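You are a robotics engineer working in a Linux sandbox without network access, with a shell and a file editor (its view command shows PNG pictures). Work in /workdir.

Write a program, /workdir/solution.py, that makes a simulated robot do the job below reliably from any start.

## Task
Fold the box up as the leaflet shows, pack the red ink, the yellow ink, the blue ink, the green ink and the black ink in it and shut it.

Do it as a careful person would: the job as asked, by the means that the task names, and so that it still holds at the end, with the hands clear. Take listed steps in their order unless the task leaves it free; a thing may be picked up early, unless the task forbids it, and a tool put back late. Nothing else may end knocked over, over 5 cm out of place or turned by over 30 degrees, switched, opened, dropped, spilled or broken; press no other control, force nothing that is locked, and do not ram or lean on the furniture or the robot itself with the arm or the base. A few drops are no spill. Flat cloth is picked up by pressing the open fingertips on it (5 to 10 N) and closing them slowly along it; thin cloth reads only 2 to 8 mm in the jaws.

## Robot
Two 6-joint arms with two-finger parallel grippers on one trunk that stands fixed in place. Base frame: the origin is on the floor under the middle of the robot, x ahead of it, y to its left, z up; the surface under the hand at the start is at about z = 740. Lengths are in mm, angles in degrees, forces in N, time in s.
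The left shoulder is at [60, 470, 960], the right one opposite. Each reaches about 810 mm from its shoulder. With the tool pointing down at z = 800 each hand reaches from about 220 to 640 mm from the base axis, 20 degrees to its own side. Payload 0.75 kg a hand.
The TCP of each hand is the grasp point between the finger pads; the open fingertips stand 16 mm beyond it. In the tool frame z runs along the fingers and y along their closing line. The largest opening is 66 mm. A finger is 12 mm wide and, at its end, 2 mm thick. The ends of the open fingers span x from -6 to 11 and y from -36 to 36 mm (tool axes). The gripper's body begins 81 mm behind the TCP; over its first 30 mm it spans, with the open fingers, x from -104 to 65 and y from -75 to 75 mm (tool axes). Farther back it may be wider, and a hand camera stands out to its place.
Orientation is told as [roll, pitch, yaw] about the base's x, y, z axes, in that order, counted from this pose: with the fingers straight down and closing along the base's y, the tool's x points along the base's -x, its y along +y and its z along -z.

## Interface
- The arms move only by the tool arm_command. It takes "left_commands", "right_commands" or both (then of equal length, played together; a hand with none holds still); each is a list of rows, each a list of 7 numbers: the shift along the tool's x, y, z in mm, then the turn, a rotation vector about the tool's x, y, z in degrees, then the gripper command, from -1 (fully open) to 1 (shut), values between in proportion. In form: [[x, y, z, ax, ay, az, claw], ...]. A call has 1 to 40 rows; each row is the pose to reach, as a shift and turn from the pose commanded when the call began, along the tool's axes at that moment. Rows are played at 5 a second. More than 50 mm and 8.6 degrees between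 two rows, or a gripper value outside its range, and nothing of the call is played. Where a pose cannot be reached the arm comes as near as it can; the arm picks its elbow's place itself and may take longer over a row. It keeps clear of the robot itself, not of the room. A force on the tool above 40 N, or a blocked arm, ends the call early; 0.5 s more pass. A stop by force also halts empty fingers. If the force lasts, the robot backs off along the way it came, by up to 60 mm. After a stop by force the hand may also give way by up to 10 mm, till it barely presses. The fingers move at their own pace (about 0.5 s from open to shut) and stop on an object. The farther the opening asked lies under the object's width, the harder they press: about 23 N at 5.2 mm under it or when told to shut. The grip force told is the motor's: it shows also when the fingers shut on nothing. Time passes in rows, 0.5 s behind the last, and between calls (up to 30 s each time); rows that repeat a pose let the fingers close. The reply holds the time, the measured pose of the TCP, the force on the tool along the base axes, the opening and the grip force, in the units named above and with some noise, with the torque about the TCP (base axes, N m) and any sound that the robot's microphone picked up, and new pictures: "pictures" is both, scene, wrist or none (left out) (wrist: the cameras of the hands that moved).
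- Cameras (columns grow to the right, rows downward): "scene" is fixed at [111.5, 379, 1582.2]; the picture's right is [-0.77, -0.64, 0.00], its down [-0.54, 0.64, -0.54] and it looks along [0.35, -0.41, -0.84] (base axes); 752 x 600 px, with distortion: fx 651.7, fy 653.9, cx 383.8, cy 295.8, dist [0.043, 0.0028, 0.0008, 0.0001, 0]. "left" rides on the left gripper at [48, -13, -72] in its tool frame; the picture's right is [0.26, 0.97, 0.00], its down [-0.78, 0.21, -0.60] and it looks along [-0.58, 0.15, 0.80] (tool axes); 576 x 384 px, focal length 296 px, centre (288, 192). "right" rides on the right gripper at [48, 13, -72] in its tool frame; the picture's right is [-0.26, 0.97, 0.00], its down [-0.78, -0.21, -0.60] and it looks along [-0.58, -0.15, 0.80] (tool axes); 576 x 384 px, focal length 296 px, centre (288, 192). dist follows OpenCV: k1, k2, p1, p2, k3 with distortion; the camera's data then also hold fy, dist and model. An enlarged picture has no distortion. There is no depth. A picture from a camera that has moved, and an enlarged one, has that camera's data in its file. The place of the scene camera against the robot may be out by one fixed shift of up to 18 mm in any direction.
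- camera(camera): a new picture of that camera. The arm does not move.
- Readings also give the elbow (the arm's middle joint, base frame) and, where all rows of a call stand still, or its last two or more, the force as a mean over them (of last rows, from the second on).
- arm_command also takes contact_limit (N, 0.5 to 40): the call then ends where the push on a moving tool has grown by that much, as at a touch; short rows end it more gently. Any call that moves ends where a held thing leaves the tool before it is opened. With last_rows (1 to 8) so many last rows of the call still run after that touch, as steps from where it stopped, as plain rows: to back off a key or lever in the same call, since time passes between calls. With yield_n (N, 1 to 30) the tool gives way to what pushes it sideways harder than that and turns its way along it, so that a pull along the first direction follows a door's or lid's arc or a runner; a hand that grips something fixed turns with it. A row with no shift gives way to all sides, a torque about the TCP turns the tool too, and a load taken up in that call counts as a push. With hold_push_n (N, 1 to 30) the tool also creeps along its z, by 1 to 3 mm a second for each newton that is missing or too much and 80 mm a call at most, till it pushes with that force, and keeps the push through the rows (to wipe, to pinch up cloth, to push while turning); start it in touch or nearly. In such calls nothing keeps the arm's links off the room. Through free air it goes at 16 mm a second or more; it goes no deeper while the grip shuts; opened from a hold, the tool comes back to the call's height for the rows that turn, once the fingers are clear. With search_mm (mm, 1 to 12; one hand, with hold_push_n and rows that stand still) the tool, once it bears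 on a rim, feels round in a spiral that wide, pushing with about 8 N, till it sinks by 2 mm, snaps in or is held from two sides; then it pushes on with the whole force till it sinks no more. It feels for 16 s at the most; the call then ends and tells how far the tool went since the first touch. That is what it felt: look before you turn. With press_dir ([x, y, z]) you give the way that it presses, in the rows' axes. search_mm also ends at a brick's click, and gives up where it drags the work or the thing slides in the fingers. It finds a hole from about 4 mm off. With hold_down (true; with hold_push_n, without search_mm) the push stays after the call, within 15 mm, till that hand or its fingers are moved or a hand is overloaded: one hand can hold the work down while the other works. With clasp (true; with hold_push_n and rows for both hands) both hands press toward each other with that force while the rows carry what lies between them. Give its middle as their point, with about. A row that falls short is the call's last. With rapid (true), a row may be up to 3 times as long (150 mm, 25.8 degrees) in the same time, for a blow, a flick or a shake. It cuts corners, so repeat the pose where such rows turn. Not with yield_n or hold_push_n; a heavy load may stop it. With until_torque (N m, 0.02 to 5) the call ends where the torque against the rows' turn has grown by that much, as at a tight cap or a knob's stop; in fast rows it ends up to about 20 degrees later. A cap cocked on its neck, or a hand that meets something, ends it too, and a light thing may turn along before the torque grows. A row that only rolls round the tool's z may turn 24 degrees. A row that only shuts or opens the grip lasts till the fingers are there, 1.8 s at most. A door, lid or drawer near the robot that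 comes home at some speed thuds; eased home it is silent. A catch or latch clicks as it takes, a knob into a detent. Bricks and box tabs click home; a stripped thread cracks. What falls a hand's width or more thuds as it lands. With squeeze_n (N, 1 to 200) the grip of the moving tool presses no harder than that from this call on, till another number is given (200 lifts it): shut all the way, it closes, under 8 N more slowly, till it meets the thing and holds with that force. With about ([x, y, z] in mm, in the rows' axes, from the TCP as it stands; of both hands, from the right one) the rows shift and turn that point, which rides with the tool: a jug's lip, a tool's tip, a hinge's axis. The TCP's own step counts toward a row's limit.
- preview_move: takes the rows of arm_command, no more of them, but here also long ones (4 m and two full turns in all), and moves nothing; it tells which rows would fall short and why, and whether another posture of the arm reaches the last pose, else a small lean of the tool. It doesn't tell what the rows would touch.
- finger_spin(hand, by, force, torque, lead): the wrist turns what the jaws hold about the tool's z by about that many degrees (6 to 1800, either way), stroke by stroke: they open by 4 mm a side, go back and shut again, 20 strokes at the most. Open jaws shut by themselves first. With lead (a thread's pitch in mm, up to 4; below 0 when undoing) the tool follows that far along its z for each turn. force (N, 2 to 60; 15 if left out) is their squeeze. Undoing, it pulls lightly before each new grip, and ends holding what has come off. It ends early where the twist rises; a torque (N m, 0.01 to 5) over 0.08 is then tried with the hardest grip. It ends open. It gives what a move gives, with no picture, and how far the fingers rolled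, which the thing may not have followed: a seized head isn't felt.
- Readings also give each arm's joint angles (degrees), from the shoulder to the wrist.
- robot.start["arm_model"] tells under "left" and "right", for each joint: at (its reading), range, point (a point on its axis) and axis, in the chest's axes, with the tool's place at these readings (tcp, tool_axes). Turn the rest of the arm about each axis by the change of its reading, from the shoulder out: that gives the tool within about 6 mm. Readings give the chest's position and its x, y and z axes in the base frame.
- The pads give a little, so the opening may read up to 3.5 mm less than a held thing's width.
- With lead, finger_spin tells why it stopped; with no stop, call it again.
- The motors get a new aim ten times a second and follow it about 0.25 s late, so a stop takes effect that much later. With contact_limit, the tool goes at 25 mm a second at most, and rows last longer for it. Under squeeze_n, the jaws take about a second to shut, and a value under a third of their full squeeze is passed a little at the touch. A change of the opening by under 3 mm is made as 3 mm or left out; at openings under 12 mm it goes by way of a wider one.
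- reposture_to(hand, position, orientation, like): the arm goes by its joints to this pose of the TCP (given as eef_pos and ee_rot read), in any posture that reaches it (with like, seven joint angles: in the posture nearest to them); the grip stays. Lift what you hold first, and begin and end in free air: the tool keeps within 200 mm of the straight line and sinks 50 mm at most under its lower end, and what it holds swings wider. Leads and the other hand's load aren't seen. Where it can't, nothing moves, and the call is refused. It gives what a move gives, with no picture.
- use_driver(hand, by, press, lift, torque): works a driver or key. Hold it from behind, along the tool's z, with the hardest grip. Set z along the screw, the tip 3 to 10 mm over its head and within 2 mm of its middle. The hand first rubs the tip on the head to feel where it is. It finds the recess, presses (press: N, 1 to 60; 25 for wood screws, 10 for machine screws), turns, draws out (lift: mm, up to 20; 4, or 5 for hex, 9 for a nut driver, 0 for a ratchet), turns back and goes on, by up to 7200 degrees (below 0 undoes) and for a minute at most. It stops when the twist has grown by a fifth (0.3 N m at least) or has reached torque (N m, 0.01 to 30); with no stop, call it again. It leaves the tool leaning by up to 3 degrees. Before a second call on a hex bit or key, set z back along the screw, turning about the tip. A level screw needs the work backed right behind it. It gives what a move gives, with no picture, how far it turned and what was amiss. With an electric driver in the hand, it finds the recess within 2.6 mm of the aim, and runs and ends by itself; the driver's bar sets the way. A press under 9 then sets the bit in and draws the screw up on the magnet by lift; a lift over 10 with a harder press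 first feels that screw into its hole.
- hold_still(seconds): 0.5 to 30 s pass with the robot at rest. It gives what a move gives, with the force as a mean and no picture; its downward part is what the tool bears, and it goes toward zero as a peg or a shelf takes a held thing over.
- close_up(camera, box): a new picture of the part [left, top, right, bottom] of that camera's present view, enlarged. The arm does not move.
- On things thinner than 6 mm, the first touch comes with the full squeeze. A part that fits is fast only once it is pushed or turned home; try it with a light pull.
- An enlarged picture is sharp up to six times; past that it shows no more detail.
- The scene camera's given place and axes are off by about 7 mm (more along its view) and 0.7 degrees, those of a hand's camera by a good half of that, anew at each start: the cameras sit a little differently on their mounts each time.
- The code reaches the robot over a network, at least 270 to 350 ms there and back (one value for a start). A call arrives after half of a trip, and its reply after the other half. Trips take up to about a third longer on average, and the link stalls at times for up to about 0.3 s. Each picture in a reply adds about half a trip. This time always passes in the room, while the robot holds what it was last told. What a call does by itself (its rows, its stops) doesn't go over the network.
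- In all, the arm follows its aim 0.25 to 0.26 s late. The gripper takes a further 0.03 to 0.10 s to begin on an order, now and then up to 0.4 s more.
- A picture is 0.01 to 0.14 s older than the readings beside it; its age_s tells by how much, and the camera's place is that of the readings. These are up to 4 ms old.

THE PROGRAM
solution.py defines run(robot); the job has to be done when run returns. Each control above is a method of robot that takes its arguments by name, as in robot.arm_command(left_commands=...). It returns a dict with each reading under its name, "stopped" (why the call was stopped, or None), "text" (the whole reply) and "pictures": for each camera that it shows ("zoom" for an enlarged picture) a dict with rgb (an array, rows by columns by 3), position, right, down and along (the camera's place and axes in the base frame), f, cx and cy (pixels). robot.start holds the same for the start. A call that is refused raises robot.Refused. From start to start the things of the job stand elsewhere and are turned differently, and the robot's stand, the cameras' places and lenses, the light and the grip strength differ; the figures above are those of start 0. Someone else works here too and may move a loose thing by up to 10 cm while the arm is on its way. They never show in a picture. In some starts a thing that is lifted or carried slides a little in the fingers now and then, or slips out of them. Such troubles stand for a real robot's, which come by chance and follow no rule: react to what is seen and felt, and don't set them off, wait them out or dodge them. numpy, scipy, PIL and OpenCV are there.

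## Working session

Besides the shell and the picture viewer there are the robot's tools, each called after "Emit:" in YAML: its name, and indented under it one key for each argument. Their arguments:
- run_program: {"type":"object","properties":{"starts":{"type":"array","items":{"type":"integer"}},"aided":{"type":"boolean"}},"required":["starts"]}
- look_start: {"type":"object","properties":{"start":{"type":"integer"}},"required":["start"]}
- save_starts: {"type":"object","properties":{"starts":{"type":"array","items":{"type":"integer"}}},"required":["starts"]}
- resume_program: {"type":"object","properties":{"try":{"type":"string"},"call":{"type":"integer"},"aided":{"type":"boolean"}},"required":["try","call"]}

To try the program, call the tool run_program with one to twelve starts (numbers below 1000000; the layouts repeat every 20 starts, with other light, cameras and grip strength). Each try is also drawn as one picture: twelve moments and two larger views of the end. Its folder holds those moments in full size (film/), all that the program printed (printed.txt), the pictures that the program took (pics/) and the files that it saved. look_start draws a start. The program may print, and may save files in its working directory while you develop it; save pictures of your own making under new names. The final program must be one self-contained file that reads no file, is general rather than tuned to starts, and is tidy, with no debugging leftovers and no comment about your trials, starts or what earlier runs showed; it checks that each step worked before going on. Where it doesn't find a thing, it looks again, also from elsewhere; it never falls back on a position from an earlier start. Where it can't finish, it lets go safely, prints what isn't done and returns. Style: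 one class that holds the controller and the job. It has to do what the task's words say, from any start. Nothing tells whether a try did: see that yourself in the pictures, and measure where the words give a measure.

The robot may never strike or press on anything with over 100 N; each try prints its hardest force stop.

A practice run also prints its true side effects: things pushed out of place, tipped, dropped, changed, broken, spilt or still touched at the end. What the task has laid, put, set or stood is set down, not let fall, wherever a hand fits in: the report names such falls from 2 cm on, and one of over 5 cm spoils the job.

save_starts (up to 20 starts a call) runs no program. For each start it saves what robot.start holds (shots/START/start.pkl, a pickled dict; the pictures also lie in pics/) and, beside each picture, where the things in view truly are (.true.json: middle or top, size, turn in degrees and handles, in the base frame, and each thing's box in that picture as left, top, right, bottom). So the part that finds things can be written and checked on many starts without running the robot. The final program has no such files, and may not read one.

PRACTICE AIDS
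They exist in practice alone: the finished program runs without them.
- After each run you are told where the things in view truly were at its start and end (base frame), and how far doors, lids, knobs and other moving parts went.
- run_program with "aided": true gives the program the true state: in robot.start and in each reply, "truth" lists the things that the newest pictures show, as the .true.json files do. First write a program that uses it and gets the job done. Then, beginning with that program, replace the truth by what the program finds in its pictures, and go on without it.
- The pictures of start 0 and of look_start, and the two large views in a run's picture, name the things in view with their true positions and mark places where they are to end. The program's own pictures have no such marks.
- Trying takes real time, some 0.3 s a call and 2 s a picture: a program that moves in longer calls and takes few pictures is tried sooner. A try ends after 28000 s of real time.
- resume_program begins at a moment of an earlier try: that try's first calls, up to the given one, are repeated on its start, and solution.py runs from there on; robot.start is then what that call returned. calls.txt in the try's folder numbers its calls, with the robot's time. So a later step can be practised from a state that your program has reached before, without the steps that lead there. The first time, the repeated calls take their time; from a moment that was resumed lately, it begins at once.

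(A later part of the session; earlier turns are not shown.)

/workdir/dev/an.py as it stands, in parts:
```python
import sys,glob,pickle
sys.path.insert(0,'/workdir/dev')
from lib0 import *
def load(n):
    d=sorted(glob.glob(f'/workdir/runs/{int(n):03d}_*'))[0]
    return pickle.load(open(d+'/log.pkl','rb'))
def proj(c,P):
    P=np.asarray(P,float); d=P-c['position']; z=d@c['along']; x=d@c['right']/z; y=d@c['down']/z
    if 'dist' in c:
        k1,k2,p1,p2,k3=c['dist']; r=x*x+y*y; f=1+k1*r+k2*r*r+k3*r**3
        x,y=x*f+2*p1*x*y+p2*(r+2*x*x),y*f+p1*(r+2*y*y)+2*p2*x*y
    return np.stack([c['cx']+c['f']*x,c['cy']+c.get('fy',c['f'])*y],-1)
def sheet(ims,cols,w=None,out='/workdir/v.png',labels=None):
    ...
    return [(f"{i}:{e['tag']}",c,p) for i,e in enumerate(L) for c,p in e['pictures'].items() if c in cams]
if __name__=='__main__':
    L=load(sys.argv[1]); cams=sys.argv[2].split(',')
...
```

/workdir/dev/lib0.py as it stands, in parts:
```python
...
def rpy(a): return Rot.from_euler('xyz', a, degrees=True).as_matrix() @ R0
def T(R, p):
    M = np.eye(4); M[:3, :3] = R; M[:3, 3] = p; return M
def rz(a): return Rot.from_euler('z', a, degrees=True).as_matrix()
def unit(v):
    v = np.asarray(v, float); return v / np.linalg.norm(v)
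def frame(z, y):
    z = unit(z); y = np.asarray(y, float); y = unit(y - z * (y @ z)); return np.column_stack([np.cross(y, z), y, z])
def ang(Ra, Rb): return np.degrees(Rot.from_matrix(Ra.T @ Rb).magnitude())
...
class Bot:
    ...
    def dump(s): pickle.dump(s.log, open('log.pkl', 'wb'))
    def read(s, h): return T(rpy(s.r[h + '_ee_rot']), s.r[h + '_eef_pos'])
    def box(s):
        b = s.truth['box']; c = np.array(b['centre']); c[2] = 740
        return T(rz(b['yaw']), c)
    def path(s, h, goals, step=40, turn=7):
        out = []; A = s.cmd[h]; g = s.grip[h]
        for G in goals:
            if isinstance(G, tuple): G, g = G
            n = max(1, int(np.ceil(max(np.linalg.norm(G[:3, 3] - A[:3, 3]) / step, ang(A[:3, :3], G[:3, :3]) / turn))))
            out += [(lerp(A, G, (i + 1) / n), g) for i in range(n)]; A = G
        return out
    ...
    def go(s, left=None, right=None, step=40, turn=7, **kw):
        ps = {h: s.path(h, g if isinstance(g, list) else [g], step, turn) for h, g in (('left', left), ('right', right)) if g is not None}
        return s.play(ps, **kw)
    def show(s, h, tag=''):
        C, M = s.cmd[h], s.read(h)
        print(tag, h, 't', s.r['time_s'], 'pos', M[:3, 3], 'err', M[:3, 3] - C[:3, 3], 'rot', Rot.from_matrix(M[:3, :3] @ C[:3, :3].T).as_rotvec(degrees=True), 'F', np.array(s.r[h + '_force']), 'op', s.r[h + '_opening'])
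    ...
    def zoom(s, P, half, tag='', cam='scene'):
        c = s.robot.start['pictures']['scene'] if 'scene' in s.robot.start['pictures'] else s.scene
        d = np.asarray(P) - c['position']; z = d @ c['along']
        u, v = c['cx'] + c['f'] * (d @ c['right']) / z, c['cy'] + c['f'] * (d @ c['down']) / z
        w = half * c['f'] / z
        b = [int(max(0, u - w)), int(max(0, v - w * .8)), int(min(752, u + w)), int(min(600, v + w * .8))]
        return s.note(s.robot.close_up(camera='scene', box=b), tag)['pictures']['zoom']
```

View /workdir/v.png

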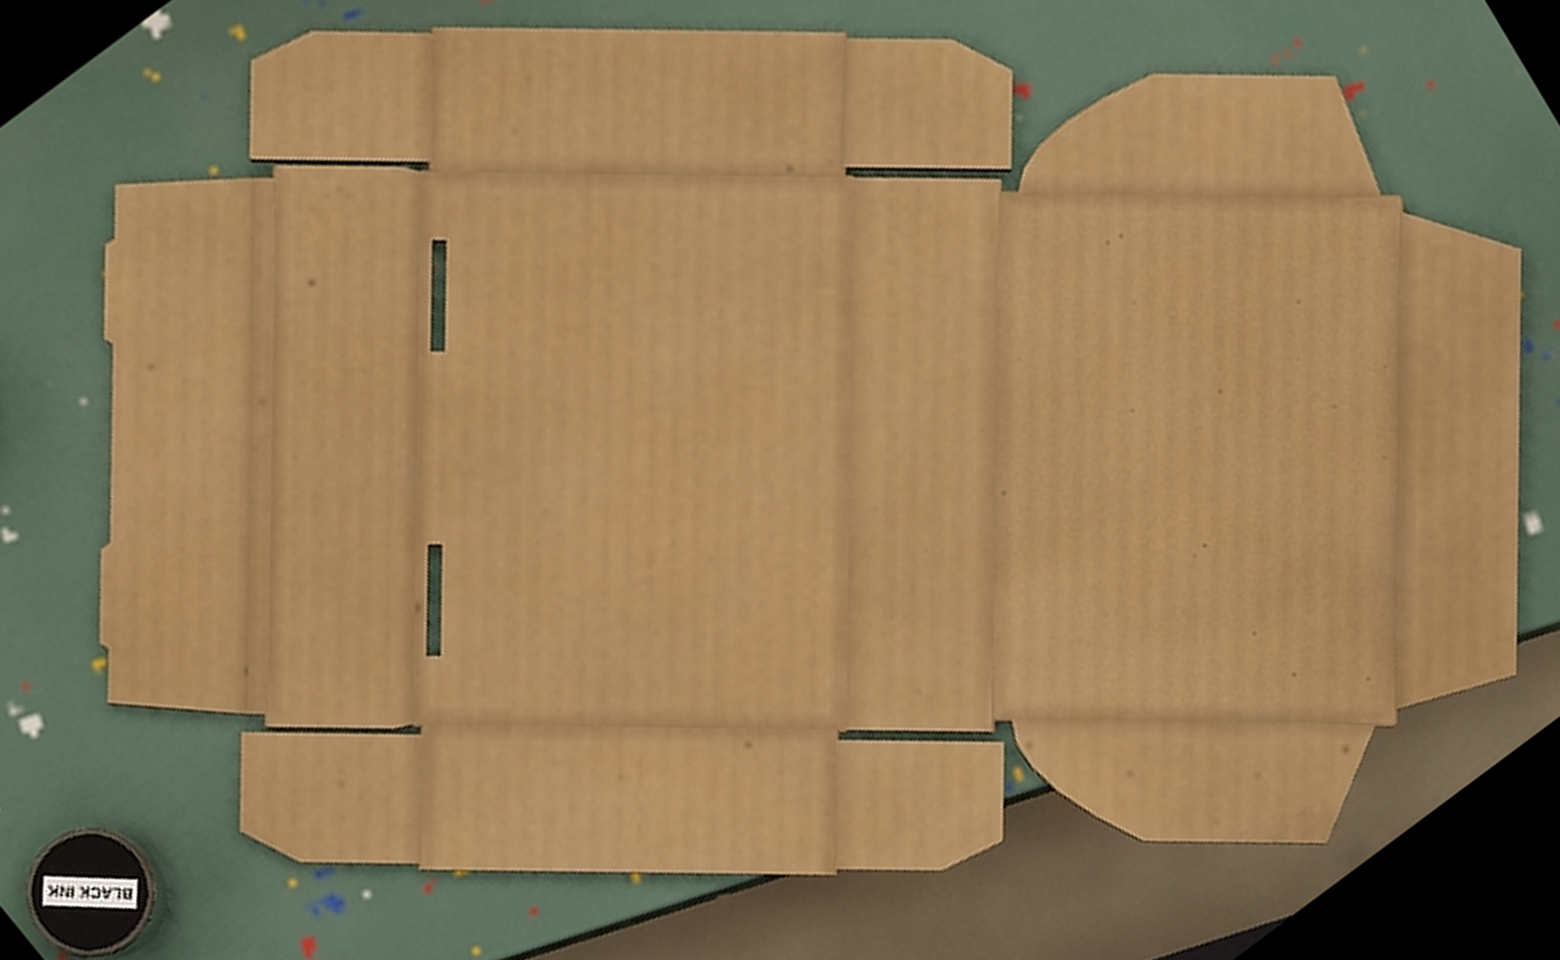

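View /workdir/v2.png

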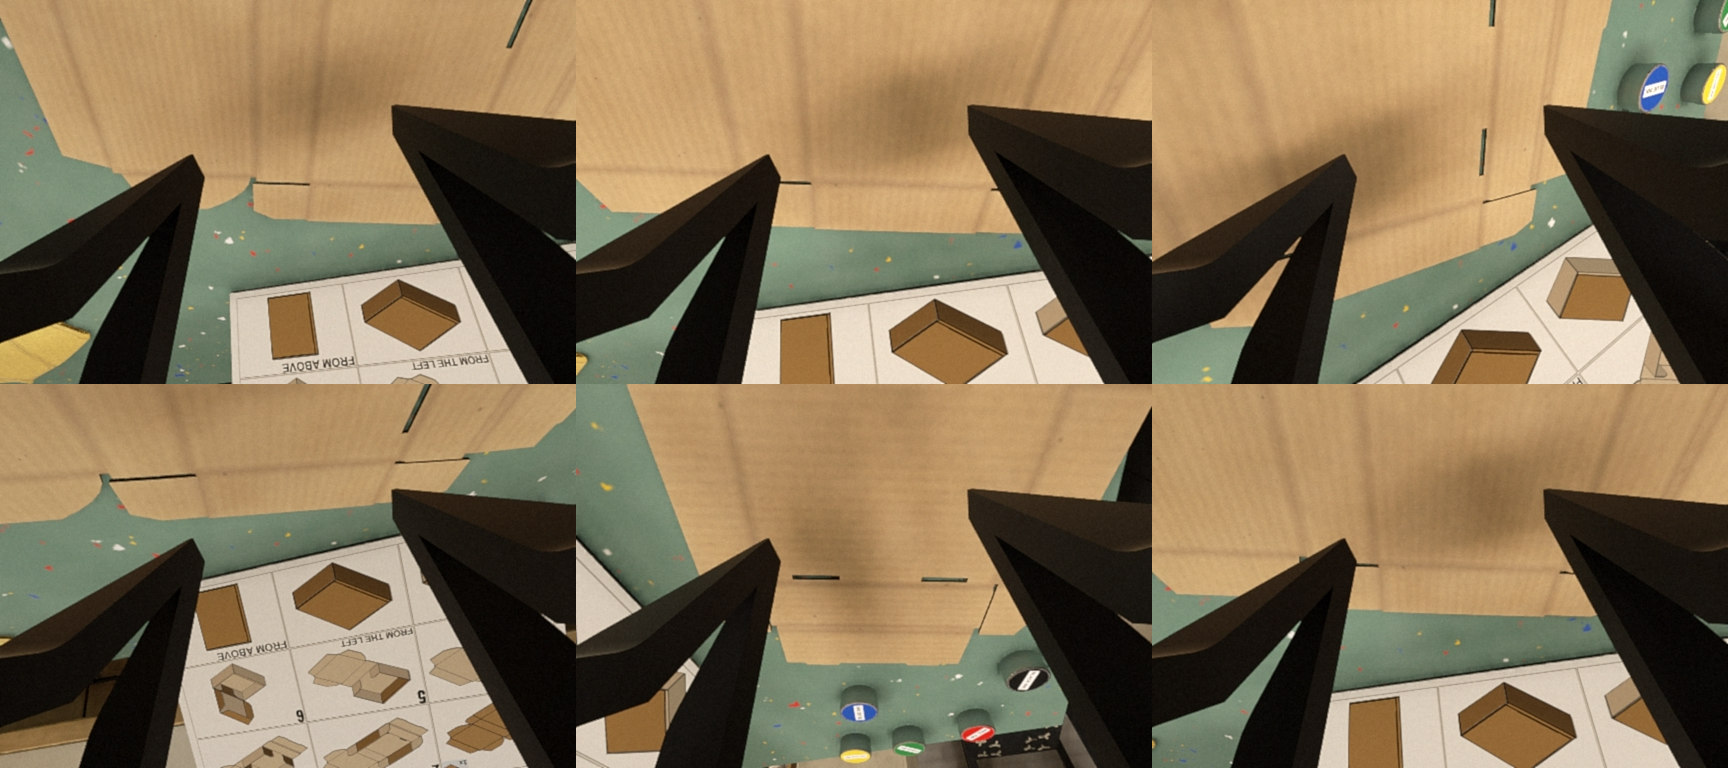

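```bash
cd /workdir; cat > dev/e2.py <<'EOF'
def run(robot):
    b = Bot(robot); B = b.box()
    c = robot.start['pictures']['scene']
    park = dict(right=T(rpy([0,0,0]), [300,-520,1050]), left=T(rpy([0,0,0]), [350,420,1050]))
    b.go(**park)
    b.zoom((B@[0,60,0,1])[:3], 290, 'all')
    rng = np.random.default_rng(0)
    for h, sg in (('right', 1), ('left', -1)):
        for i in range(14):
            yaw = sg * rng.uniform(-40, 120); 
            R = rpy([sg*rng.uniform(5 if sg>0 else 15,40), rng.uniform(-25,35), 0]) @ rz(-yaw)
            look = R @ unit([-0.58,-0.15*sg,0.8])
            tgt = (B @ [rng.uniform(-40,40), rng.uniform(-60,20), 0, 1])[:3]
            p = tgt - unit(R@[-0.3,0,1]) * rng.uniform(130,220)
            p[2] = max(p[2], 830)
            b.go(**{h: T(R,p)}, pictures='wrist', tag='cal'); b.show(h)
        b.go(**{h: park[h]})
    P = np.array([380,-100,1000.])
    v = unit(P - c['position'])
    z = unit(np.array([0,1,0.]) - v*v[1])
    for y,g in ((np.cross(v,z),-1),(np.cross(v,z),1),(v,1)):
        b.go(right=(T(frame(z,y),P),g)); b.show('right')
        b.zoom(P - z*70, 150, 'grip')
    b.dump()
EOF
cat dev/lib0.py dev/e2.py > solution.py
```

```text
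(no output)
```

Emit:
run_program:
  starts: [10]
  aided: true

```text
start 10: the program ran to its end; ended at 103 s after 38 calls; force stops 0; side effects: none; picture: runs/004_start10/film.png
truly, at the start (base frame, mm): box middle [437.0, -61.0, 741.0], turned 175.0 degrees; red ink middle [583.0, 153.0, 750.0], turned -115.0 degrees; box inside top [437.0, -63.0, 743.0], turned 175.0 degrees; yellow ink middle [396.0, 236.0, 750.0], turned -108.0 degrees; blue ink middle [318.0, 212.0, 750.0], turned 33.0 degrees; green ink middle [345.0, 116.0, 750.0], turned 12.0 degrees; black ink middle [516.0, 154.0, 750.0], turned 85.0 degrees; box right side middle [322.0, -51.0, 741.0], turned to 0.0 degrees (shut 90.0, open 0.0); box right back ear middle [313.0, -145.0, 741.0], turned to 0.0 degrees (shut 90.0, open 0.0); box right front ear middle [331.0, 46.0, 741.0], turned to -0.0 degrees (shut 90.0, open 0.0); box back wall middle [428.0, -157.0, 741.0], turned to -0.0 degrees (shut 90.0, open 0.0); box front wall middle [446.0, 34.0, 741.0], turned to -0.0 degrees (shut 90.0, open 0.0); box right lid wing middle [315.0, -240.0, 741.0], turned to 0.0 degrees (shut 90.0, open 0.0); box wall top middle [448.0, 62.0, 741.0], turned to -0.0 degrees (shut 90.0, open 0.0); box inner wall middle [451.0, 88.0, 741.0], turned to 0.0 degrees (shut 90.0, open 0.0); box lid middle [420.0, -247.0, 741.0], turned to -0.0 degrees (shut 90.0, open 0.0)
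truly, at the end (base frame, mm): box middle [437.0, -61.0, 741.0], turned 175.0 degrees; box inside top [437.0, -63.0, 743.0], turned 175.0 degrees; yellow ink middle [396.0, 236.0, 750.0], turned -108.0 degrees; blue ink middle [318.0, 212.0, 750.0], turned 33.0 degrees; green ink middle [345.0, 116.0, 750.0], turned 12.0 degrees; black ink middle [483.0, 184.0, 750.0], turned 105.0 degrees; box right side middle [322.0, -51.0, 741.0], turned to 0.0 degrees (shut 90.0, open 0.0); box right back ear middle [313.0, -145.0, 741.0], turned to 0.0 degrees (shut 90.0, open 0.0); box back wall middle [428.0, -157.0, 741.0], turned to -0.0 degrees (shut 90.0, open 0.0); box right front ear middle [331.0, 46.0, 741.0], turned to -0.0 degrees (shut 90.0, open 0.0); box front wall middle [446.0, 34.0, 741.0], turned to -0.0 degrees (shut 90.0, open 0.0); box right lid wing middle [315.0, -240.0, 741.0], turned to 0.0 degrees (shut 90.0, open 0.0); box lid middle [420.0, -247.0, 741.0], turned to -0.0 degrees (shut 90.0, open 0.0); box wall top middle [448.0, 62.0, 741.0], turned to -0.0 degrees (shut 90.0, open 0.0); box left side middle [552.0, -72.0, 741.0], turned to 0.0 degrees (shut 90.0, open 0.0); box left back ear middle [543.0, -166.0, 741.0], turned to 0.0 degrees (shut 90.0, open 0.0)
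truly, parts that move: box right side turns from 90 (shut) to 0 (open) degrees: 0 at the start, 0 to 0 on the way, 0 at the end; box right back ear turns from 90 (shut) to 0 (open) degrees: 0 at the start, 0 to 0 on the way, 0 at the end; box right front ear turns from 90 (shut) to 0 (open) degrees: -0 at the start, -0 to -0 on the way, -0 at the end; box back wall turns from 90 (shut) to 0 (open) degrees: -0 at the start, -0 to -0 on the way, -0 at the end; box front wall turns from 90 (shut) to 0 (open) degrees: -0 at the start, -0 to -0 on the way, -0 at the end; box right lid wing turns from 90 (shut) to 0 (open) degrees: 0 at the start, 0 to 0 on the way, 0 at the end; box wall top turns from 90 (shut) to 0 (open) degrees: -0 at the start, -0 to -0 on the way, -0 at the end; box inner wall turns from 90 (shut) to 0 (open) degrees: 0 at the start, 0 to 0 on the way, 0 at the end
   4.7   0.8] rot [ 1.8 -0.2 -3.3] F [-7.4 -4.6  2.5] op 66.0
 right t 32.6 pos [375.6 -46.4 844.8] err [ -8.3   3.2 -21.7] rot [-0.3  2.3 -4.2] F [ 0.4  0.2 -5.3] op 66.0
 right t 34.5 pos [322.7 -72.1 873.4] err [ -6.   12.5 -13.7] rot [ 0.1  1.  -4.3] F [ 6.4 10.  -1.7] op 66.0
 right t 37.3 pos [ 385.  -163.1  893.7] err [-14.7  10.   -9.2] rot [ 1.3  0.7 -3.6] F [ 7.1  5.3 -2. ] op 66.0
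 right t 39.3 pos [ 387.9 -197.8  890.9] err [-14.4   9.1   1.8] rot [ 2.5 -0.3 -4.3] F [-1.3  0.6  3.3] op 66.0
 right t 42.5 pos [ 499.8 -163.9  882.3] err [-15.   -1.3  -0.2] rot [ 1.8  0.8 -4.4] F [-14.6  -7.   -0.1] op 66.0
 left t 49.2 pos [401.  119.  892.6] err [-1.3  2.5  1.3] rot [0.4 0.1 0.2] F [-8.8  5.8  0.8] op 66.0
 left t 53.4 pos [375.5 100.1 852.2] err [ 1.5  0.5 -8.2] rot [ 0.8  0.6 -0. ] F [ 6.7 -5.  -3.9] op 66.0
 left t 59.0 pos [431.1  44.6 866.9] err [-2.3 -0.4  2. ] rot [ 0.4 -0.5 -0.3] F [-11.8   7.4   1.4] op 66.0
 left t 63.8 pos [413.1 138.3 849.9] err [ -1.8  -0.1 -11.6] rot [ 0.7  1.2 -0.3] F [ 9.8 -5.7 -4. ] op 66.0
 left t 68.8 pos [471.7  -7.2 861.6] err [3.7 2.9 0.9] rot [ 0.4 -0.5 -0.1] F [-15.5  12.4   0.8] op 66.0
 left t 71.4 pos [490.4   4.5 864. ] err [-25.1 -19.2  34. ] rot [15.6 22.5 48.5] F [-6.1  4.5  5.8] op 66.0
 left t 74.3 pos [461.  -12.3 881.1] err [ -7.7 -64.3  12.5] rot [18.3 23.7 48.5] F [12.6 -9.7 -3.1] op 66.0
 left t 75.5 pos [459.8 -14.2 910.2] err [ 37.6 -72.8  30.2] rot [  3.2  87.8 140.9] F [-2.4  3.2  4. ] op 66.0
 left t 77.1 pos [451.9 -25.8 884.7] err [ 26.3 -92.2  15.8] rot [  5.8  86.7 141.8] F [ 17.4 -14.7  -1.1] op 66.0
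 left t 78.9 pos [422.6 -16.4 833.4] err [-38.  -38.9 -12.7] rot [  6.3  86.3 142.2] F [ 9.9 -9.1 -4.7] op 66.0
 left t 81.1 pos [473.4 -47.3 886. ] err [ 162.3 -154.9   37.1] rot [-9.6 78.5 94.9] F [-2.1  2.6  1.1] op 66.0
 left t 82.3 pos [479.9 -46.1 894. ] err [156.  -68.3  -2.6] rot [-12.3  42.7  42.2] F [-3.1  1.1  1.8] op 66.0
 left t 86.3 pos [520.9  34.5 789.2] err [-32.3 -24.2 -67.3] rot [ 1.3 59.2 79.4] F [-15.2   3.6  21. ] op 66.0
 left t 89.5 pos [489.3   7.8 843.2] err [  29.5 -122.9  -35.2] rot [ 4.3 58.5 80.4] F [ 7.  -4.2 -5.1] op 66.0
 right t 96.1 pos [ 368.   -97.  1001.7] err [-12.    3.    1.7] rot [ 1.5  0.  -3.3] F [-7.2 -5.1  0.6] op 66.0
 right t 98.0 pos [ 369.4  -95.3 1002. ] err [-10.6   4.7   2. ] rot [ 1.8  0.1 -3.9] F [-4.4 -4.6  2.3] op 0.0
 right t 102.0 pos [ 369.2  -94.8 1000.9] err [-10.8   5.2   0.9] rot [ 1.7 -0.3 -3.5] F [-5.9 -3.7  1.4] op 0.0
```

```bash
cd /workdir; python3 dev/an.py 4 zoom 3 640 1:
```

```text
(no output)
```

View /workdir/v.png

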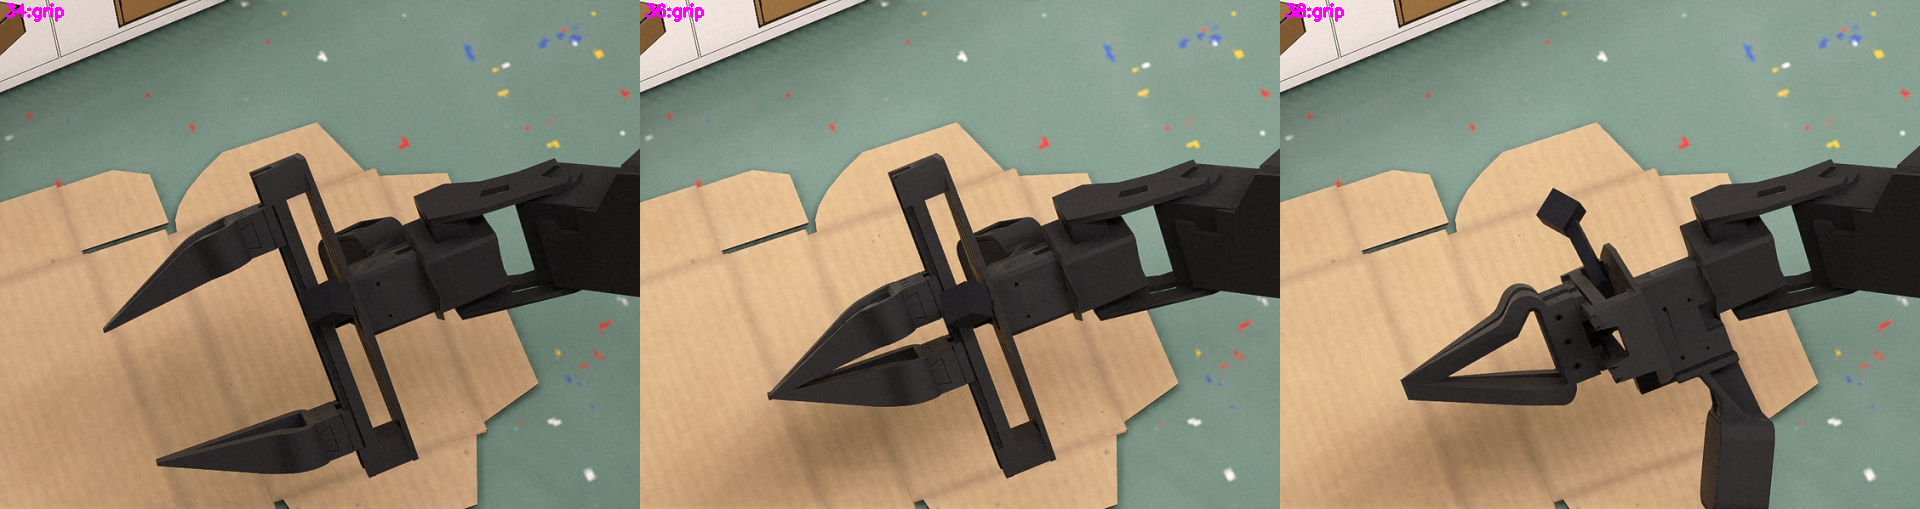

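```bash
cd /workdir; cat > dev/model.py <<'EOF'
from lib0 import *
HALF = [(0,-173.5),(57.5,-173.5)]
def outline():
    h = [(0,-173.2),(33.0,-173.2),(34.8,-176.2),(66.3,-176.2),(68.0,-173.2),(86.0,-173.2),(89.0,-126.4),(89.0,-120.8),(93.0,-120.8),(93.0,-75.5),(92.0,-71.5),(92.0,-69),(95.0,-69),
         (95.0,-128.7),(127.8,-128.7),(138.0,-109.0),(138.0,-69),(139.8,-69),(139.8,69),(138.0,69),(138.0,104.5),(128.0,124.3),(95.0,124.3),(95.0,69),(91.5,69),(91.5,120.9),(87.6,120.9),(87.6,127),
         (95,128.5),(105.5,136),(117,150.5),(127.3,171),(127.3,232),(87.6,247),(87.6,254.5),(82.5,254.5),(70.7,293.9)]
    h = np.array(h)
    return np.vstack([h, (h * [-1, 1])[:0:-1]])
def edges(step=4):
    polys = [outline()] + [np.array([(a,-68.2),(b,-68.2),(b,-63.6),(a,-63.6)])[::-1] for a,b in ((32,69),(-69,-32))]
    P, D, I = [], [], []; k = 0
    for poly in polys:
        for a, b in zip(poly, np.roll(poly, -1, 0)):
            L = np.linalg.norm(b - a); k += 1
            if L < 8: continue
            for s in np.linspace(2.5, L - 2.5, max(2, int(L / step))):
                P.append([*(a + (b - a) * s / L), 3.0]); D.append([*((b - a) / L), 0]); I.append(k)
    return np.array(P), np.array(D), np.array(I)
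class Kin:
    def __init__(s, m, chest):
        k = [0, 1, 3, 4, 5, 6]
        s.at = np.array(m['at'])[k]; s.pt = np.array(m['point'])[k] + chest; s.ax = np.array([unit(m['axis'][i]) for i in k]); s.rng = np.array(m['range'])[k]
        U, _, V = np.linalg.svd(np.array(m['tool_axes']).T)
        s.M = T(U @ V, np.array(m['tcp']) + chest)
    def fk(s, q, jac=False):
        A = np.eye(4); ps, axs = [], []
        for i in range(6):
            ps.append(A[:3, :3] @ s.pt[i] + A[:3, 3]); axs.append(A[:3, :3] @ s.ax[i])
            R = Rot.from_rotvec(s.ax[i] * np.radians(q[i] - s.at[i])).as_matrix()
            A = A @ T(R, s.pt[i] - R @ s.pt[i])
        A = A @ s.M
        return (A, np.array(ps), np.array(axs)) if jac else A
EOF
cat > /tmp/cal.py <<'EOF'
import sys; sys.path.insert(0,'/workdir/dev')
from an import *
from model import *
from scipy.optimize import least_squares
from scipy.ndimage import map_coordinates, gaussian_filter
P0,D0,I0=edges()
def moved(c,x,piv):
    R=Rot.from_rotvec(np.radians(x[3:])).as_matrix()
    d=dict(c); d['position']=R@(c['position']-piv)+piv+x[:3]
    for k in ('right','down','along'): d[k]=R@c[k]
    return d
def fit(c,B,piv,x0=None,ranges=(30,20,12,8,5,3,2)):
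    rgb=c['rgb'].astype(float); g=gaussian_filter(rgb,(0.7,0.7,0))
    red=g[...,0]; dark=cv2.dilate(cv2.morphologyEx((rgb.max(2)<60).astype(np.uint8),cv2.MORPH_OPEN,np.ones((9,9))),np.ones((7,7)))
    ch=np.log(g[...,0]+10)-np.log(g[...,1]+10)
    P=P0@B[:3,:3].T+B[:3,3]; D=D0@B[:3,:3].T
    x=np.zeros(6) if x0 is None else x0
    H,W=red.shape
    for r in ranges:
        d=moved(c,x,piv); uv=proj(d,P); t=proj(d,P+D)-uv; t/=np.linalg.norm(t,axis=1)[:,None]; n=np.column_stack([-t[:,1],t[:,0]])
        ok=(uv[:,0]>3)&(uv[:,0]<W-3)&(uv[:,1]>3)&(uv[:,1]<H-3)&((P-d['position'])@d['along']>20)
        ss=np.arange(-r,r+.1,.25); Q=uv[:,None]+n[:,None]*ss[:,None]
        S=lambda im,Q,o=1: map_coordinates(im,[Q[...,1]-.5,Q[...,0]-.5],order=o,mode='nearest')
        im=red if r<6 else ch*300
        G=S(im,Q-n[:,None]*.7)-S(im,Q+n[:,None]*.7); G[S(dark,Q,0)>0]=0
        k=G.argmax(1); ok&=(G.max(1)>10)&(k>0)&(k<len(ss)-1)
        tg=(uv+n*ss[k][:,None])[ok]; nn=n[ok]; PP=P[ok]
        f=lambda x: np.r_[((proj(moved(c,x,piv),PP)-tg)*nn).sum(1),x[:3]/20,x[3:]/6]
        o=least_squares(f,x,loss='cauchy',f_scale=max(.5,r/5)); x=o.x
    return x,o.fun[:-6],ok,d
if __name__=='__main__':
    L=load(sys.argv[1]); B=T(rz(float(sys.argv[4])),[float(sys.argv[2]),float(sys.argv[3]),740])
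    ims=[];out=[]
    for i,e in enumerate(L):
        for h,c in e['pictures'].items():
            if e['tag'] not in('cal','all'): continue
            piv=np.array(e[h+'_eef_pos']) if h!='zoom' else B[:3,3]
            x,res,ok,d=fit(c,B,piv)
            print(i,h,'x',x,'n',ok.sum(),'med %.2f'%np.median(abs(res)), np.array(e.get(h+'_joint angles',[0])))
            im=c['rgb'].copy()
            for u in proj(d,P0@B[:3,:3].T+B[:3,3]):
                if abs(u).max()<2000: cv2.circle(im,(int(u[0]),int(u[1])),1,(255,0,255),-1)
            ims.append(im); out.append((i,h,x,ok.sum(),np.median(abs(res))))
    sheet(ims[1::2],4,400); pickle.dump(out,open('/tmp/cal.pkl','wb'))
EOF
python3 /tmp/cal.py 4 437 -61 175; python3 - <<'EOF'
import sys; sys.path.insert(0,'/workdir/dev')
from an import *
L=load(4)
for e in L:
    x=[l for l in e['text'].split('\n') if not any(l.startswith(k) for k in ('time_s','left_','right_','chest'))]
    if any('short' in l for l in x): print(x); break
print(L[23]['text'])
EOF
```

```text
2 zoom x [  0.8 -16.6   3.3  -0.8   0.6   0.3] n 480 med 0.23 [0]
3 right x [-8.  -3.8  1.2 -4.2 -2.9  8.9] n 223 med 0.23 [ 45.    7.4   0.  116.7  -9.5  30.1 -11.9]
4 right x [-10.2  -5.9  -0.3  -1.3  -4.6   8.9] n 199 med 0.22 [ 31.4  26.    0.  104.6  43.1  46.7 -53.7]
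5 right x [-0.7 -5.1  2.1 -0.4 -2.1  7.5] n 234 med 0.23 [ 30.   63.7   0.   18.9  18.2 108.1 -58.1]
6 right x [-121.7   72.5  -60.7  -10.7  -19.5   -4.8] n 88 med 0.28 [ 54.5  14.6   0.  117.8 -21.1  19.7  65. ]
7 right x [-5.4 -4.7  2.1  1.3 -3.6  7.1] n 223 med 0.23 [ 26.4  48.2   0.   57.1  34.7  94.9 -25.9]
8 right x [-8.8 -3.   0.7 -3.4 -3.3  9.2] n 219 med 0.23 [ 49.7  18.1   0.  113.   -1.4  24.5 -17.8]
9 right x [-9.4 -2.8  1.2  0.4 -5.1  7.1] n 205 med 0.19 [ 21.6  43.9   0.   76.4  48.6  76.2 -22.2]
10 right x [-8.4 -3.5  1.7 -1.9 -3.4  9. ] n 208 med 0.23 [ 45.5  22.    0.   96.1  15.2  49.6 -14.4]
11 right x [-4.4  3.3  3.9  0.1 -5.3  7.5] n 200 med 0.25 [26.3 39.8  0.  78.2 45.5 68.5 42.7]
12 right x [-7.8  3.4  3.3 -1.  -2.7  8.9] n 201 med 0.25 [49.8 38.2  0.  74.9 10.5 61.7 35.9]
13 right x [-10.8   4.9   2.4  -3.4  -2.9   9. ] n 253 med 0.24 [ 61.3  20.2   0.  102.6 -17.9  39.7  50.9]
14 right x [-10.2   1.5   3.5  -2.2  -5.3   8.2] n 233 med 0.24 [ 30.2  13.4   0.  115.8  54.6  38.5   0.6]
15 right x [ 52.3  23.4 -45.8   3.5  -4.   13.4] n 97 med 0.22 [ 23.   14.3   0.  116.2  55.8  47.8 -40.3]
16 right x [-1.5 -8.5 -2.5 -0.5 -3.8  7.8] n 230 med 0.03 [ 24.1  46.2   0.   57.5  30.2  84.7 -84.8]
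18 left x [-2.3 12.5 10.8  0.1  2.9  1.5] n 346 med 0.24 [31.7 28.7  0.  89.6 41.7 63.9 -8.8]
19 left x [ 6.3  9.6  5.8 -2.6  2.8  1.1] n 344 med 0.24 [  44.1   19.6    0.   119.5   95.9   13.4 -163.8]
20 left x [-0.   8.7 14.3  0.3  2.8  0.6] n 266 med 0.24 [34.  46.9  0.  66.  49.7 71.8 41.6]
21 left x [ 2.7 11.6  4.  -1.6  3.1  1.6] n 356 med 0.22 [  32.4   23.4    0.   109.5   57.    33.  -104.6]
22 left x [-1.8  8.1 12.1  0.6  2.9  1. ] n 240 med 0.25 [39.6 56.2  0.  43.6 34.1 69.3 67.1]
23 left x [-2.9 15.6  8.8  0.7  2.6  0.7] n 147 med 0.23 [35.5 68.   0.  22.5 40.5 83.8 18.3]
24 left x [ 0.4 10.2 15.   0.8  2.3  0.1] n 233 med 0.25 [37.9 67.7  0.  20.4 42.3 87.8 90.4]
25 left x [-0.8 11.1 18.1  0.4  1.4  0.2] n 261 med 0.24 [38.2 68.6  0.  12.9 42.  91.8 92.2]
26 left x [ 3.   5.4 14.4  0.5  3.   0.8] n 201 med 0.19 [ 42.4  56.8   0.   37.5  31.9  74.4 106.4]
27 left x [-0.8  4.8 11.4  0.2  3.7  1.3] n 153 med 0.23 [45.2 43.   0.  77.1 44.2 37.7 72.2]
28 left x [1.  8.  9.8 0.9 3.5 1.2] n 233 med 0.23 [ 45.   68.3   0.   13.   22.1  80.3 128.6]
29 left x [-2.1 11.  -4.2  2.6  5.2  1.4] n 220 med 0.24 [ 44.4  66.2   0.   16.   22.5  78.1 130.4]
30 left x [-1.3 12.5 10.  -0.8  2.8  0.2] n 191 med 0.24 [ 27.4  68.    0.   50.6  73.2  66.2 -12.3]
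31 left x [-0.8  4.8 11.6 -0.9  3.   0.6] n 113 med 0.18 [37.1 46.1  0.  74.2 61.3 38.5 70.5]
['right hand out of reach, approached as far as the arm can: row 7 (row 7: the arm is stretched; short by 13.0 mm and 4.0 degrees)', "right joints allow a turn about the tool's z of: [230.0, -110.0]"]
time_s: 71.4
left_eef_pos: [490.4, 4.5, 864.0]
left_ee_rot: [-40.2, 7.7, -17.5]
left_force: [-6.1, 4.5, 5.8]
left_torque: [0.12, 0.14, -0.11]
left_opening: 66.0
left_finger_force: 0.1
left_joint angles: [35.5, 68.0, 0.0, 22.5, 40.5, 83.8, 18.3]
left_elbow: [304.9, 295.0, 1017.0]
left hand out of reach, approached as far as the arm can: row 8 (row 8: joint 2 at its end (1 is at the shoulder); short by 3.0 mm and 3.0 degrees)
right_eef_pos: [265.1, -509.2, 1035.1]
right_ee_rot: [2.7, 0.5, -3.6]
right_force: [2.0, -0.4, -0.6]
right_torque: [0.0, -0.07, 0.02]
right_opening: 66.0
right_finger_force: 0.1
right_joint angles: [-13.3, -27.8, 0.0, 121.3, 2.6, 87.5, -9.8]
right_elbow: [-25.0, -450.0, 1253.0]
left joints allow a turn about the tool's z of: [190.0, -150.0]
chest position: [0.0, 0.1, 960.0]
chest axes: [[1.0, 0.0, 0.0], [0.0, 1.0, 0.0], [0.0, 0.0, 1.0]]
```

View /workdir/v.png

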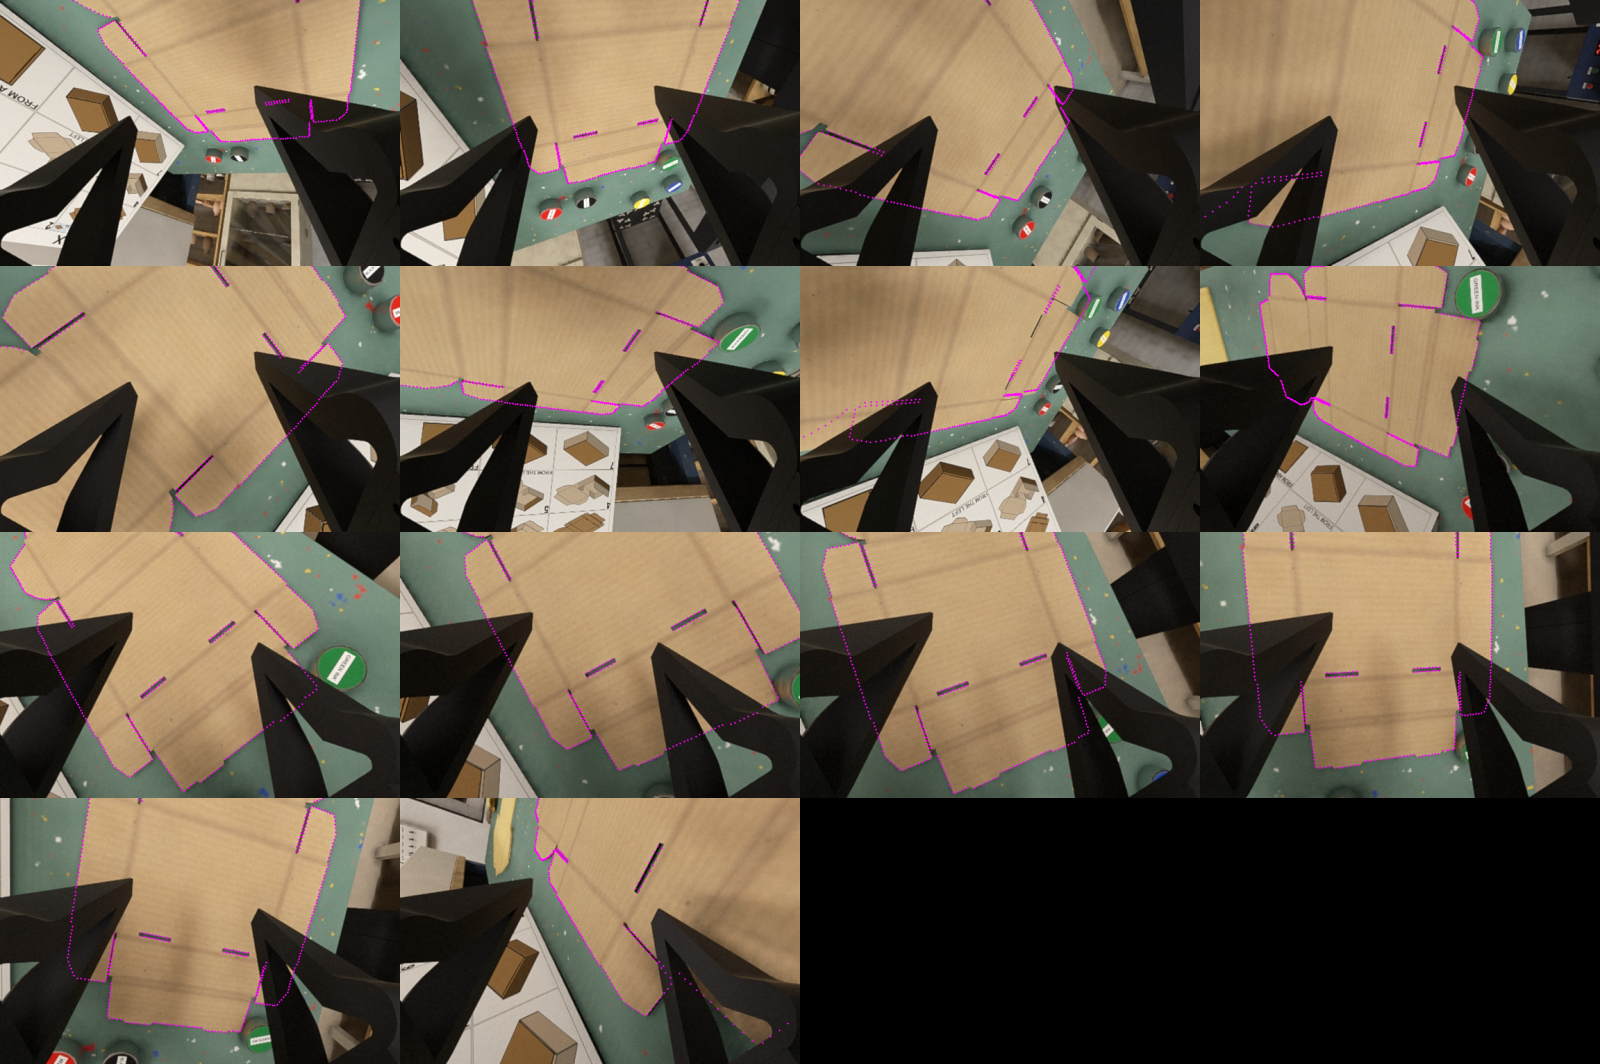

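```bash
cd /workdir; cat > /tmp/cal2.py <<'EOF'
import sys; sys.path.insert(0,'/workdir/dev'); sys.path.insert(0,'/tmp')
from cal import *
np.set_printoptions(precision=2)
L=load(4); out=pickle.load(open('/tmp/cal.pkl','rb'))
def camT(c): 
    U,_,V=np.linalg.svd(np.column_stack([c['right'],c['down'],c['along']])); return T(U@V,c['position'])
def X(x): return T(Rot.from_rotvec(np.radians(x[3:])).as_matrix(),x[:3])
for h in ('right','left'):
    K=Kin(L[0]['arm_model'][h],np.array([0,0,960.]))
    data=[]
    for i,hh,x,n,m in out:
        if hh!=h or n<110 or i==29: continue
        e=L[i]; c=e['pictures'][h]; q=np.array(e[h+'_joint angles'])[[0,1,3,4,5,6]]
        Rd=T(rpy(e[h+'_ee_rot']),e[h+'_eef_pos']); F=K.fk(q)
        he=np.linalg.inv(Rd)@camT(c)
        true=camT(moved(c,x,Rd[:3,3]))@np.linalg.inv(he)
        data.append((q,Rd,true,i))
        if i in (3,4,18,19): print(i,'fk-read',F[:3,3]-Rd[:3,3],ang(F[:3,:3],Rd[:3,:3]),he[:3,3])
    def grav(q):
        A,ps,ax=K.fk(q,True)
        ms=[((ps[1]+ps[2])/2,0.8,1),((ps[2]+ps[4])/2,0.7,2),(ps[4]+A[:3,2]*70,0.9,5)]
        return np.array([sum(m*9.81e-3*np.cross(p-ps[j],[0,0,-1])@ax[j] for p,m,k in ms if j<=k) for j in range(6)])
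    G=[grav(d[0]) for d in data]
    def res(x,mode,pr=True):
        r=[]
        for (q,Rd,true,i),g in zip(data,G):
            dq=x[:6].copy()
            if 'g' in mode: dq+=x[18:24]*g
            if 's' in mode: dq+=x[24:30]*np.tanh(g/0.05)
            if 'k' in mode: dq+=x[30:36]*np.radians(q-K.at)
            M=K.fk(q+dq)@np.linalg.inv(K.fk(q))@Rd
            if 'h' in mode: M=M@X(x[6:12])
            if 'b' in mode: 
                O=T(np.eye(3),[437,-61,740]); M=O@X(x[12:18])@np.linalg.inv(O)@M
            r.append(np.r_[M[:3,3]-true[:3,3],3*Rot.from_matrix(M[:3,:3]@true[:3,:3].T).as_rotvec(degrees=True)])
        return np.r_[np.ravel(r),x*0.1] if pr else np.array(r)
    for mode in ('','h','hb','hg','hbg','hbgs','hbgsk'):
        o=least_squares(res,np.zeros(36),args=(mode,)); r=res(o.x,mode,False)
        print(h,mode,'rms',np.sqrt((r**2).mean(0))/[1,1,1,3,3,3]); 
        if mode in('h','hbg','hbgsk'): print(o.x.reshape(6,6)[[0,1] if mode=='h' else slice(None)])
EOF
python3 /tmp/cal2.py
```

```text
3 fk-read [-0.01 -0.28 -0.24] 0.11675714993863977 [ 48.25  13.24 -73.95]
4 fk-read [-0.22  0.14  0.44] 0.10513612362879304 [ 48.76  14.11 -73.46]
right  rms [3.25 4.34 2.36 0.28 0.16 0.11]
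right h rms [0.55 0.81 0.64 0.16 0.16 0.12]
[[ 0.92  0.21 -0.13 -2.47 -0.37 -3.63]
 [ 6.66  4.64 -5.68 -0.11  0.47 -3.56]]
right hb rms [0.3  0.7  0.22 0.07 0.09 0.1 ]
right hg rms [0.51 0.71 0.57 0.16 0.12 0.1 ]
right hbg rms [0.28 0.7  0.23 0.07 0.08 0.09]
[[ 0.81  0.24  0.06 -2.33 -0.47 -3.38]
 [ 7.15  4.95 -5.33 -0.23  0.29 -3.72]
 [ 1.28  1.5   1.84 -0.14 -0.19  0.29]
 [ 0.   -0.01  0.04  0.54  0.19  0.03]
 [ 0.    0.    0.    0.    0.    0.  ]
 [ 0.    0.    0.    0.    0.    0.  ]]
right hbgs rms [0.31 0.66 0.23 0.08 0.07 0.09]
right hbgsk rms [0.27 0.56 0.23 0.08 0.09 0.09]
[[ 0.94 -0.09 -0.13 -2.28 -0.37 -3.62]
 [ 6.75  4.8  -2.72 -0.23  0.32 -3.36]
 [ 1.9   2.21  4.1  -0.04 -0.33  0.37]
 [ 0.    0.03  0.16  0.24  0.87  0.05]
 [ 0.   -0.09 -0.13 -0.1  -0.15  0.93]
 [ 0.51  0.26  0.27 -0.45  0.    0.06]]
18 fk-read [-0.13  0.19  0.09] 0.10354074368723386 [ 48.9  -13.08 -71.62]
19 fk-read [-0.05 -0.09  0.02] 0.05431275414047571 [ 47.47 -13.64 -72.16]
left  rms [3.29 3.87 3.3  0.43 0.51 0.36]
left h rms [0.92 1.07 1.64 0.26 0.47 0.18]
[[-1.06  0.27 -0.66  1.15  2.28  2.  ]
 [ 7.42  0.7  -7.99 -0.3  -0.17  0.49]]
left hb rms [0.9  0.85 1.57 0.25 0.4  0.1 ]
left hg rms [0.7  0.89 1.54 0.24 0.45 0.15]
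left hbg rms [0.76 0.64 1.48 0.21 0.38 0.13]
[[-1.04  0.12  1.92  0.86  2.17  0.43]
 [ 6.51  1.4  -4.18 -0.29 -0.35 -1.09]
 [-1.57  2.44  1.01  0.17  0.61 -0.22]
 [-0.   -0.   -0.78 -0.54  0.58  0.05]
 [ 0.    0.    0.    0.    0.    0.  ]
 [ 0.    0.    0.    0.    0.    0.  ]]
left hbgs rms [0.74 0.62 1.46 0.19 0.38 0.15]
left hbgsk rms [0.67 0.47 1.27 0.17 0.33 0.11]
[[-0.93  0.13 -2.05 -0.77  2.66  1.31]
 [ 7.    0.76 -5.34 -0.26 -0.33 -0.82]
 [-2.7   3.99 -2.56  0.26  0.69 -0.28]
 [-0.   -0.11  0.91 -1.66  3.67  0.02]
 [-0.    0.13 -2.05 -1.38 -0.35  0.46]
 [-0.41  1.11  1.38 -0.4   0.34 -0.13]]
```

```bash
cd /workdir; cat > /tmp/a.py <<'EOF'
import sys; sys.path.insert(0,'/workdir/dev')
from an import *
ims=[]
for s in (0,10,3,7):
    d=pickle.load(open(f'shots/{s}/start.pkl','rb'))
    for h in ('left','right'):
        c=d['pictures'][h]; M=T(rpy(d[h+'_ee_rot']),d[h+'_eef_pos'])
        k=2
        im=cv2.resize(((c['rgb']/255.)**.55*255).astype(np.uint8),None,fx=k,fy=k,interpolation=cv2.INTER_CUBIC)
        for x in (-6,6):
            for y in (-35,-33,33,35):
                u=proj(c,(M@[x,y,16,1])[:3])*k; cv2.circle(im,(int(u[0]),int(u[1])),2,(255,0,255),-1)
        ims.append(im[140:460,280:900])
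        print(s,h,c['f'],c['cx'],c['cy'],M[:3,:3].T@(c['position']-M[:3,3]),1000*M[:3,:3].T@c['along'],1000*M[:3,:3].T@c['right'])
sheet(ims,2)
EOF
python3 /tmp/a.py
```

```text
0 left 296.1 288.0 192.0 [ 47.2 -12.9 -72.5] [-575.7  153.2  803.1] [256.3 966.6  -0.6]
0 right 296.1 288.0 192.0 [ 47.7  12.8 -73.1] [-575.4 -153.1  803.3] [-255.8  966.7    1.1]
10 left 296.1 288.0 192.0 [ 49.3 -13.  -71.9] [-577.5  153.5  801.8] [255.7 966.8  -0.8]
10 right 296.1 288.0 192.0 [ 49.1  12.7 -73.4] [-577.3 -152.4  802.1] [-256.9  966.4   -1.3]
3 left 296.1 288.0 192.0 [ 47.6 -13.3 -72.1] [-575.4  152.5  803.6] [255.3 966.8  -0.6]
3 right 296.1 288.0 192.0 [ 47.7  12.3 -73.2] [-575.8 -153.4  803.1] [-255.5  966.9    1.6]
7 left 296.1 288.0 192.0 [ 49.4 -12.2 -72. ] [-576.7  155.6  802. ] [258.6 966.   -1.5]
7 right 296.1 288.0 192.0 [ 49.2  13.2 -73.5] [-578.1 -150.6  801.9] [-253.7  967.3   -1.3]
```

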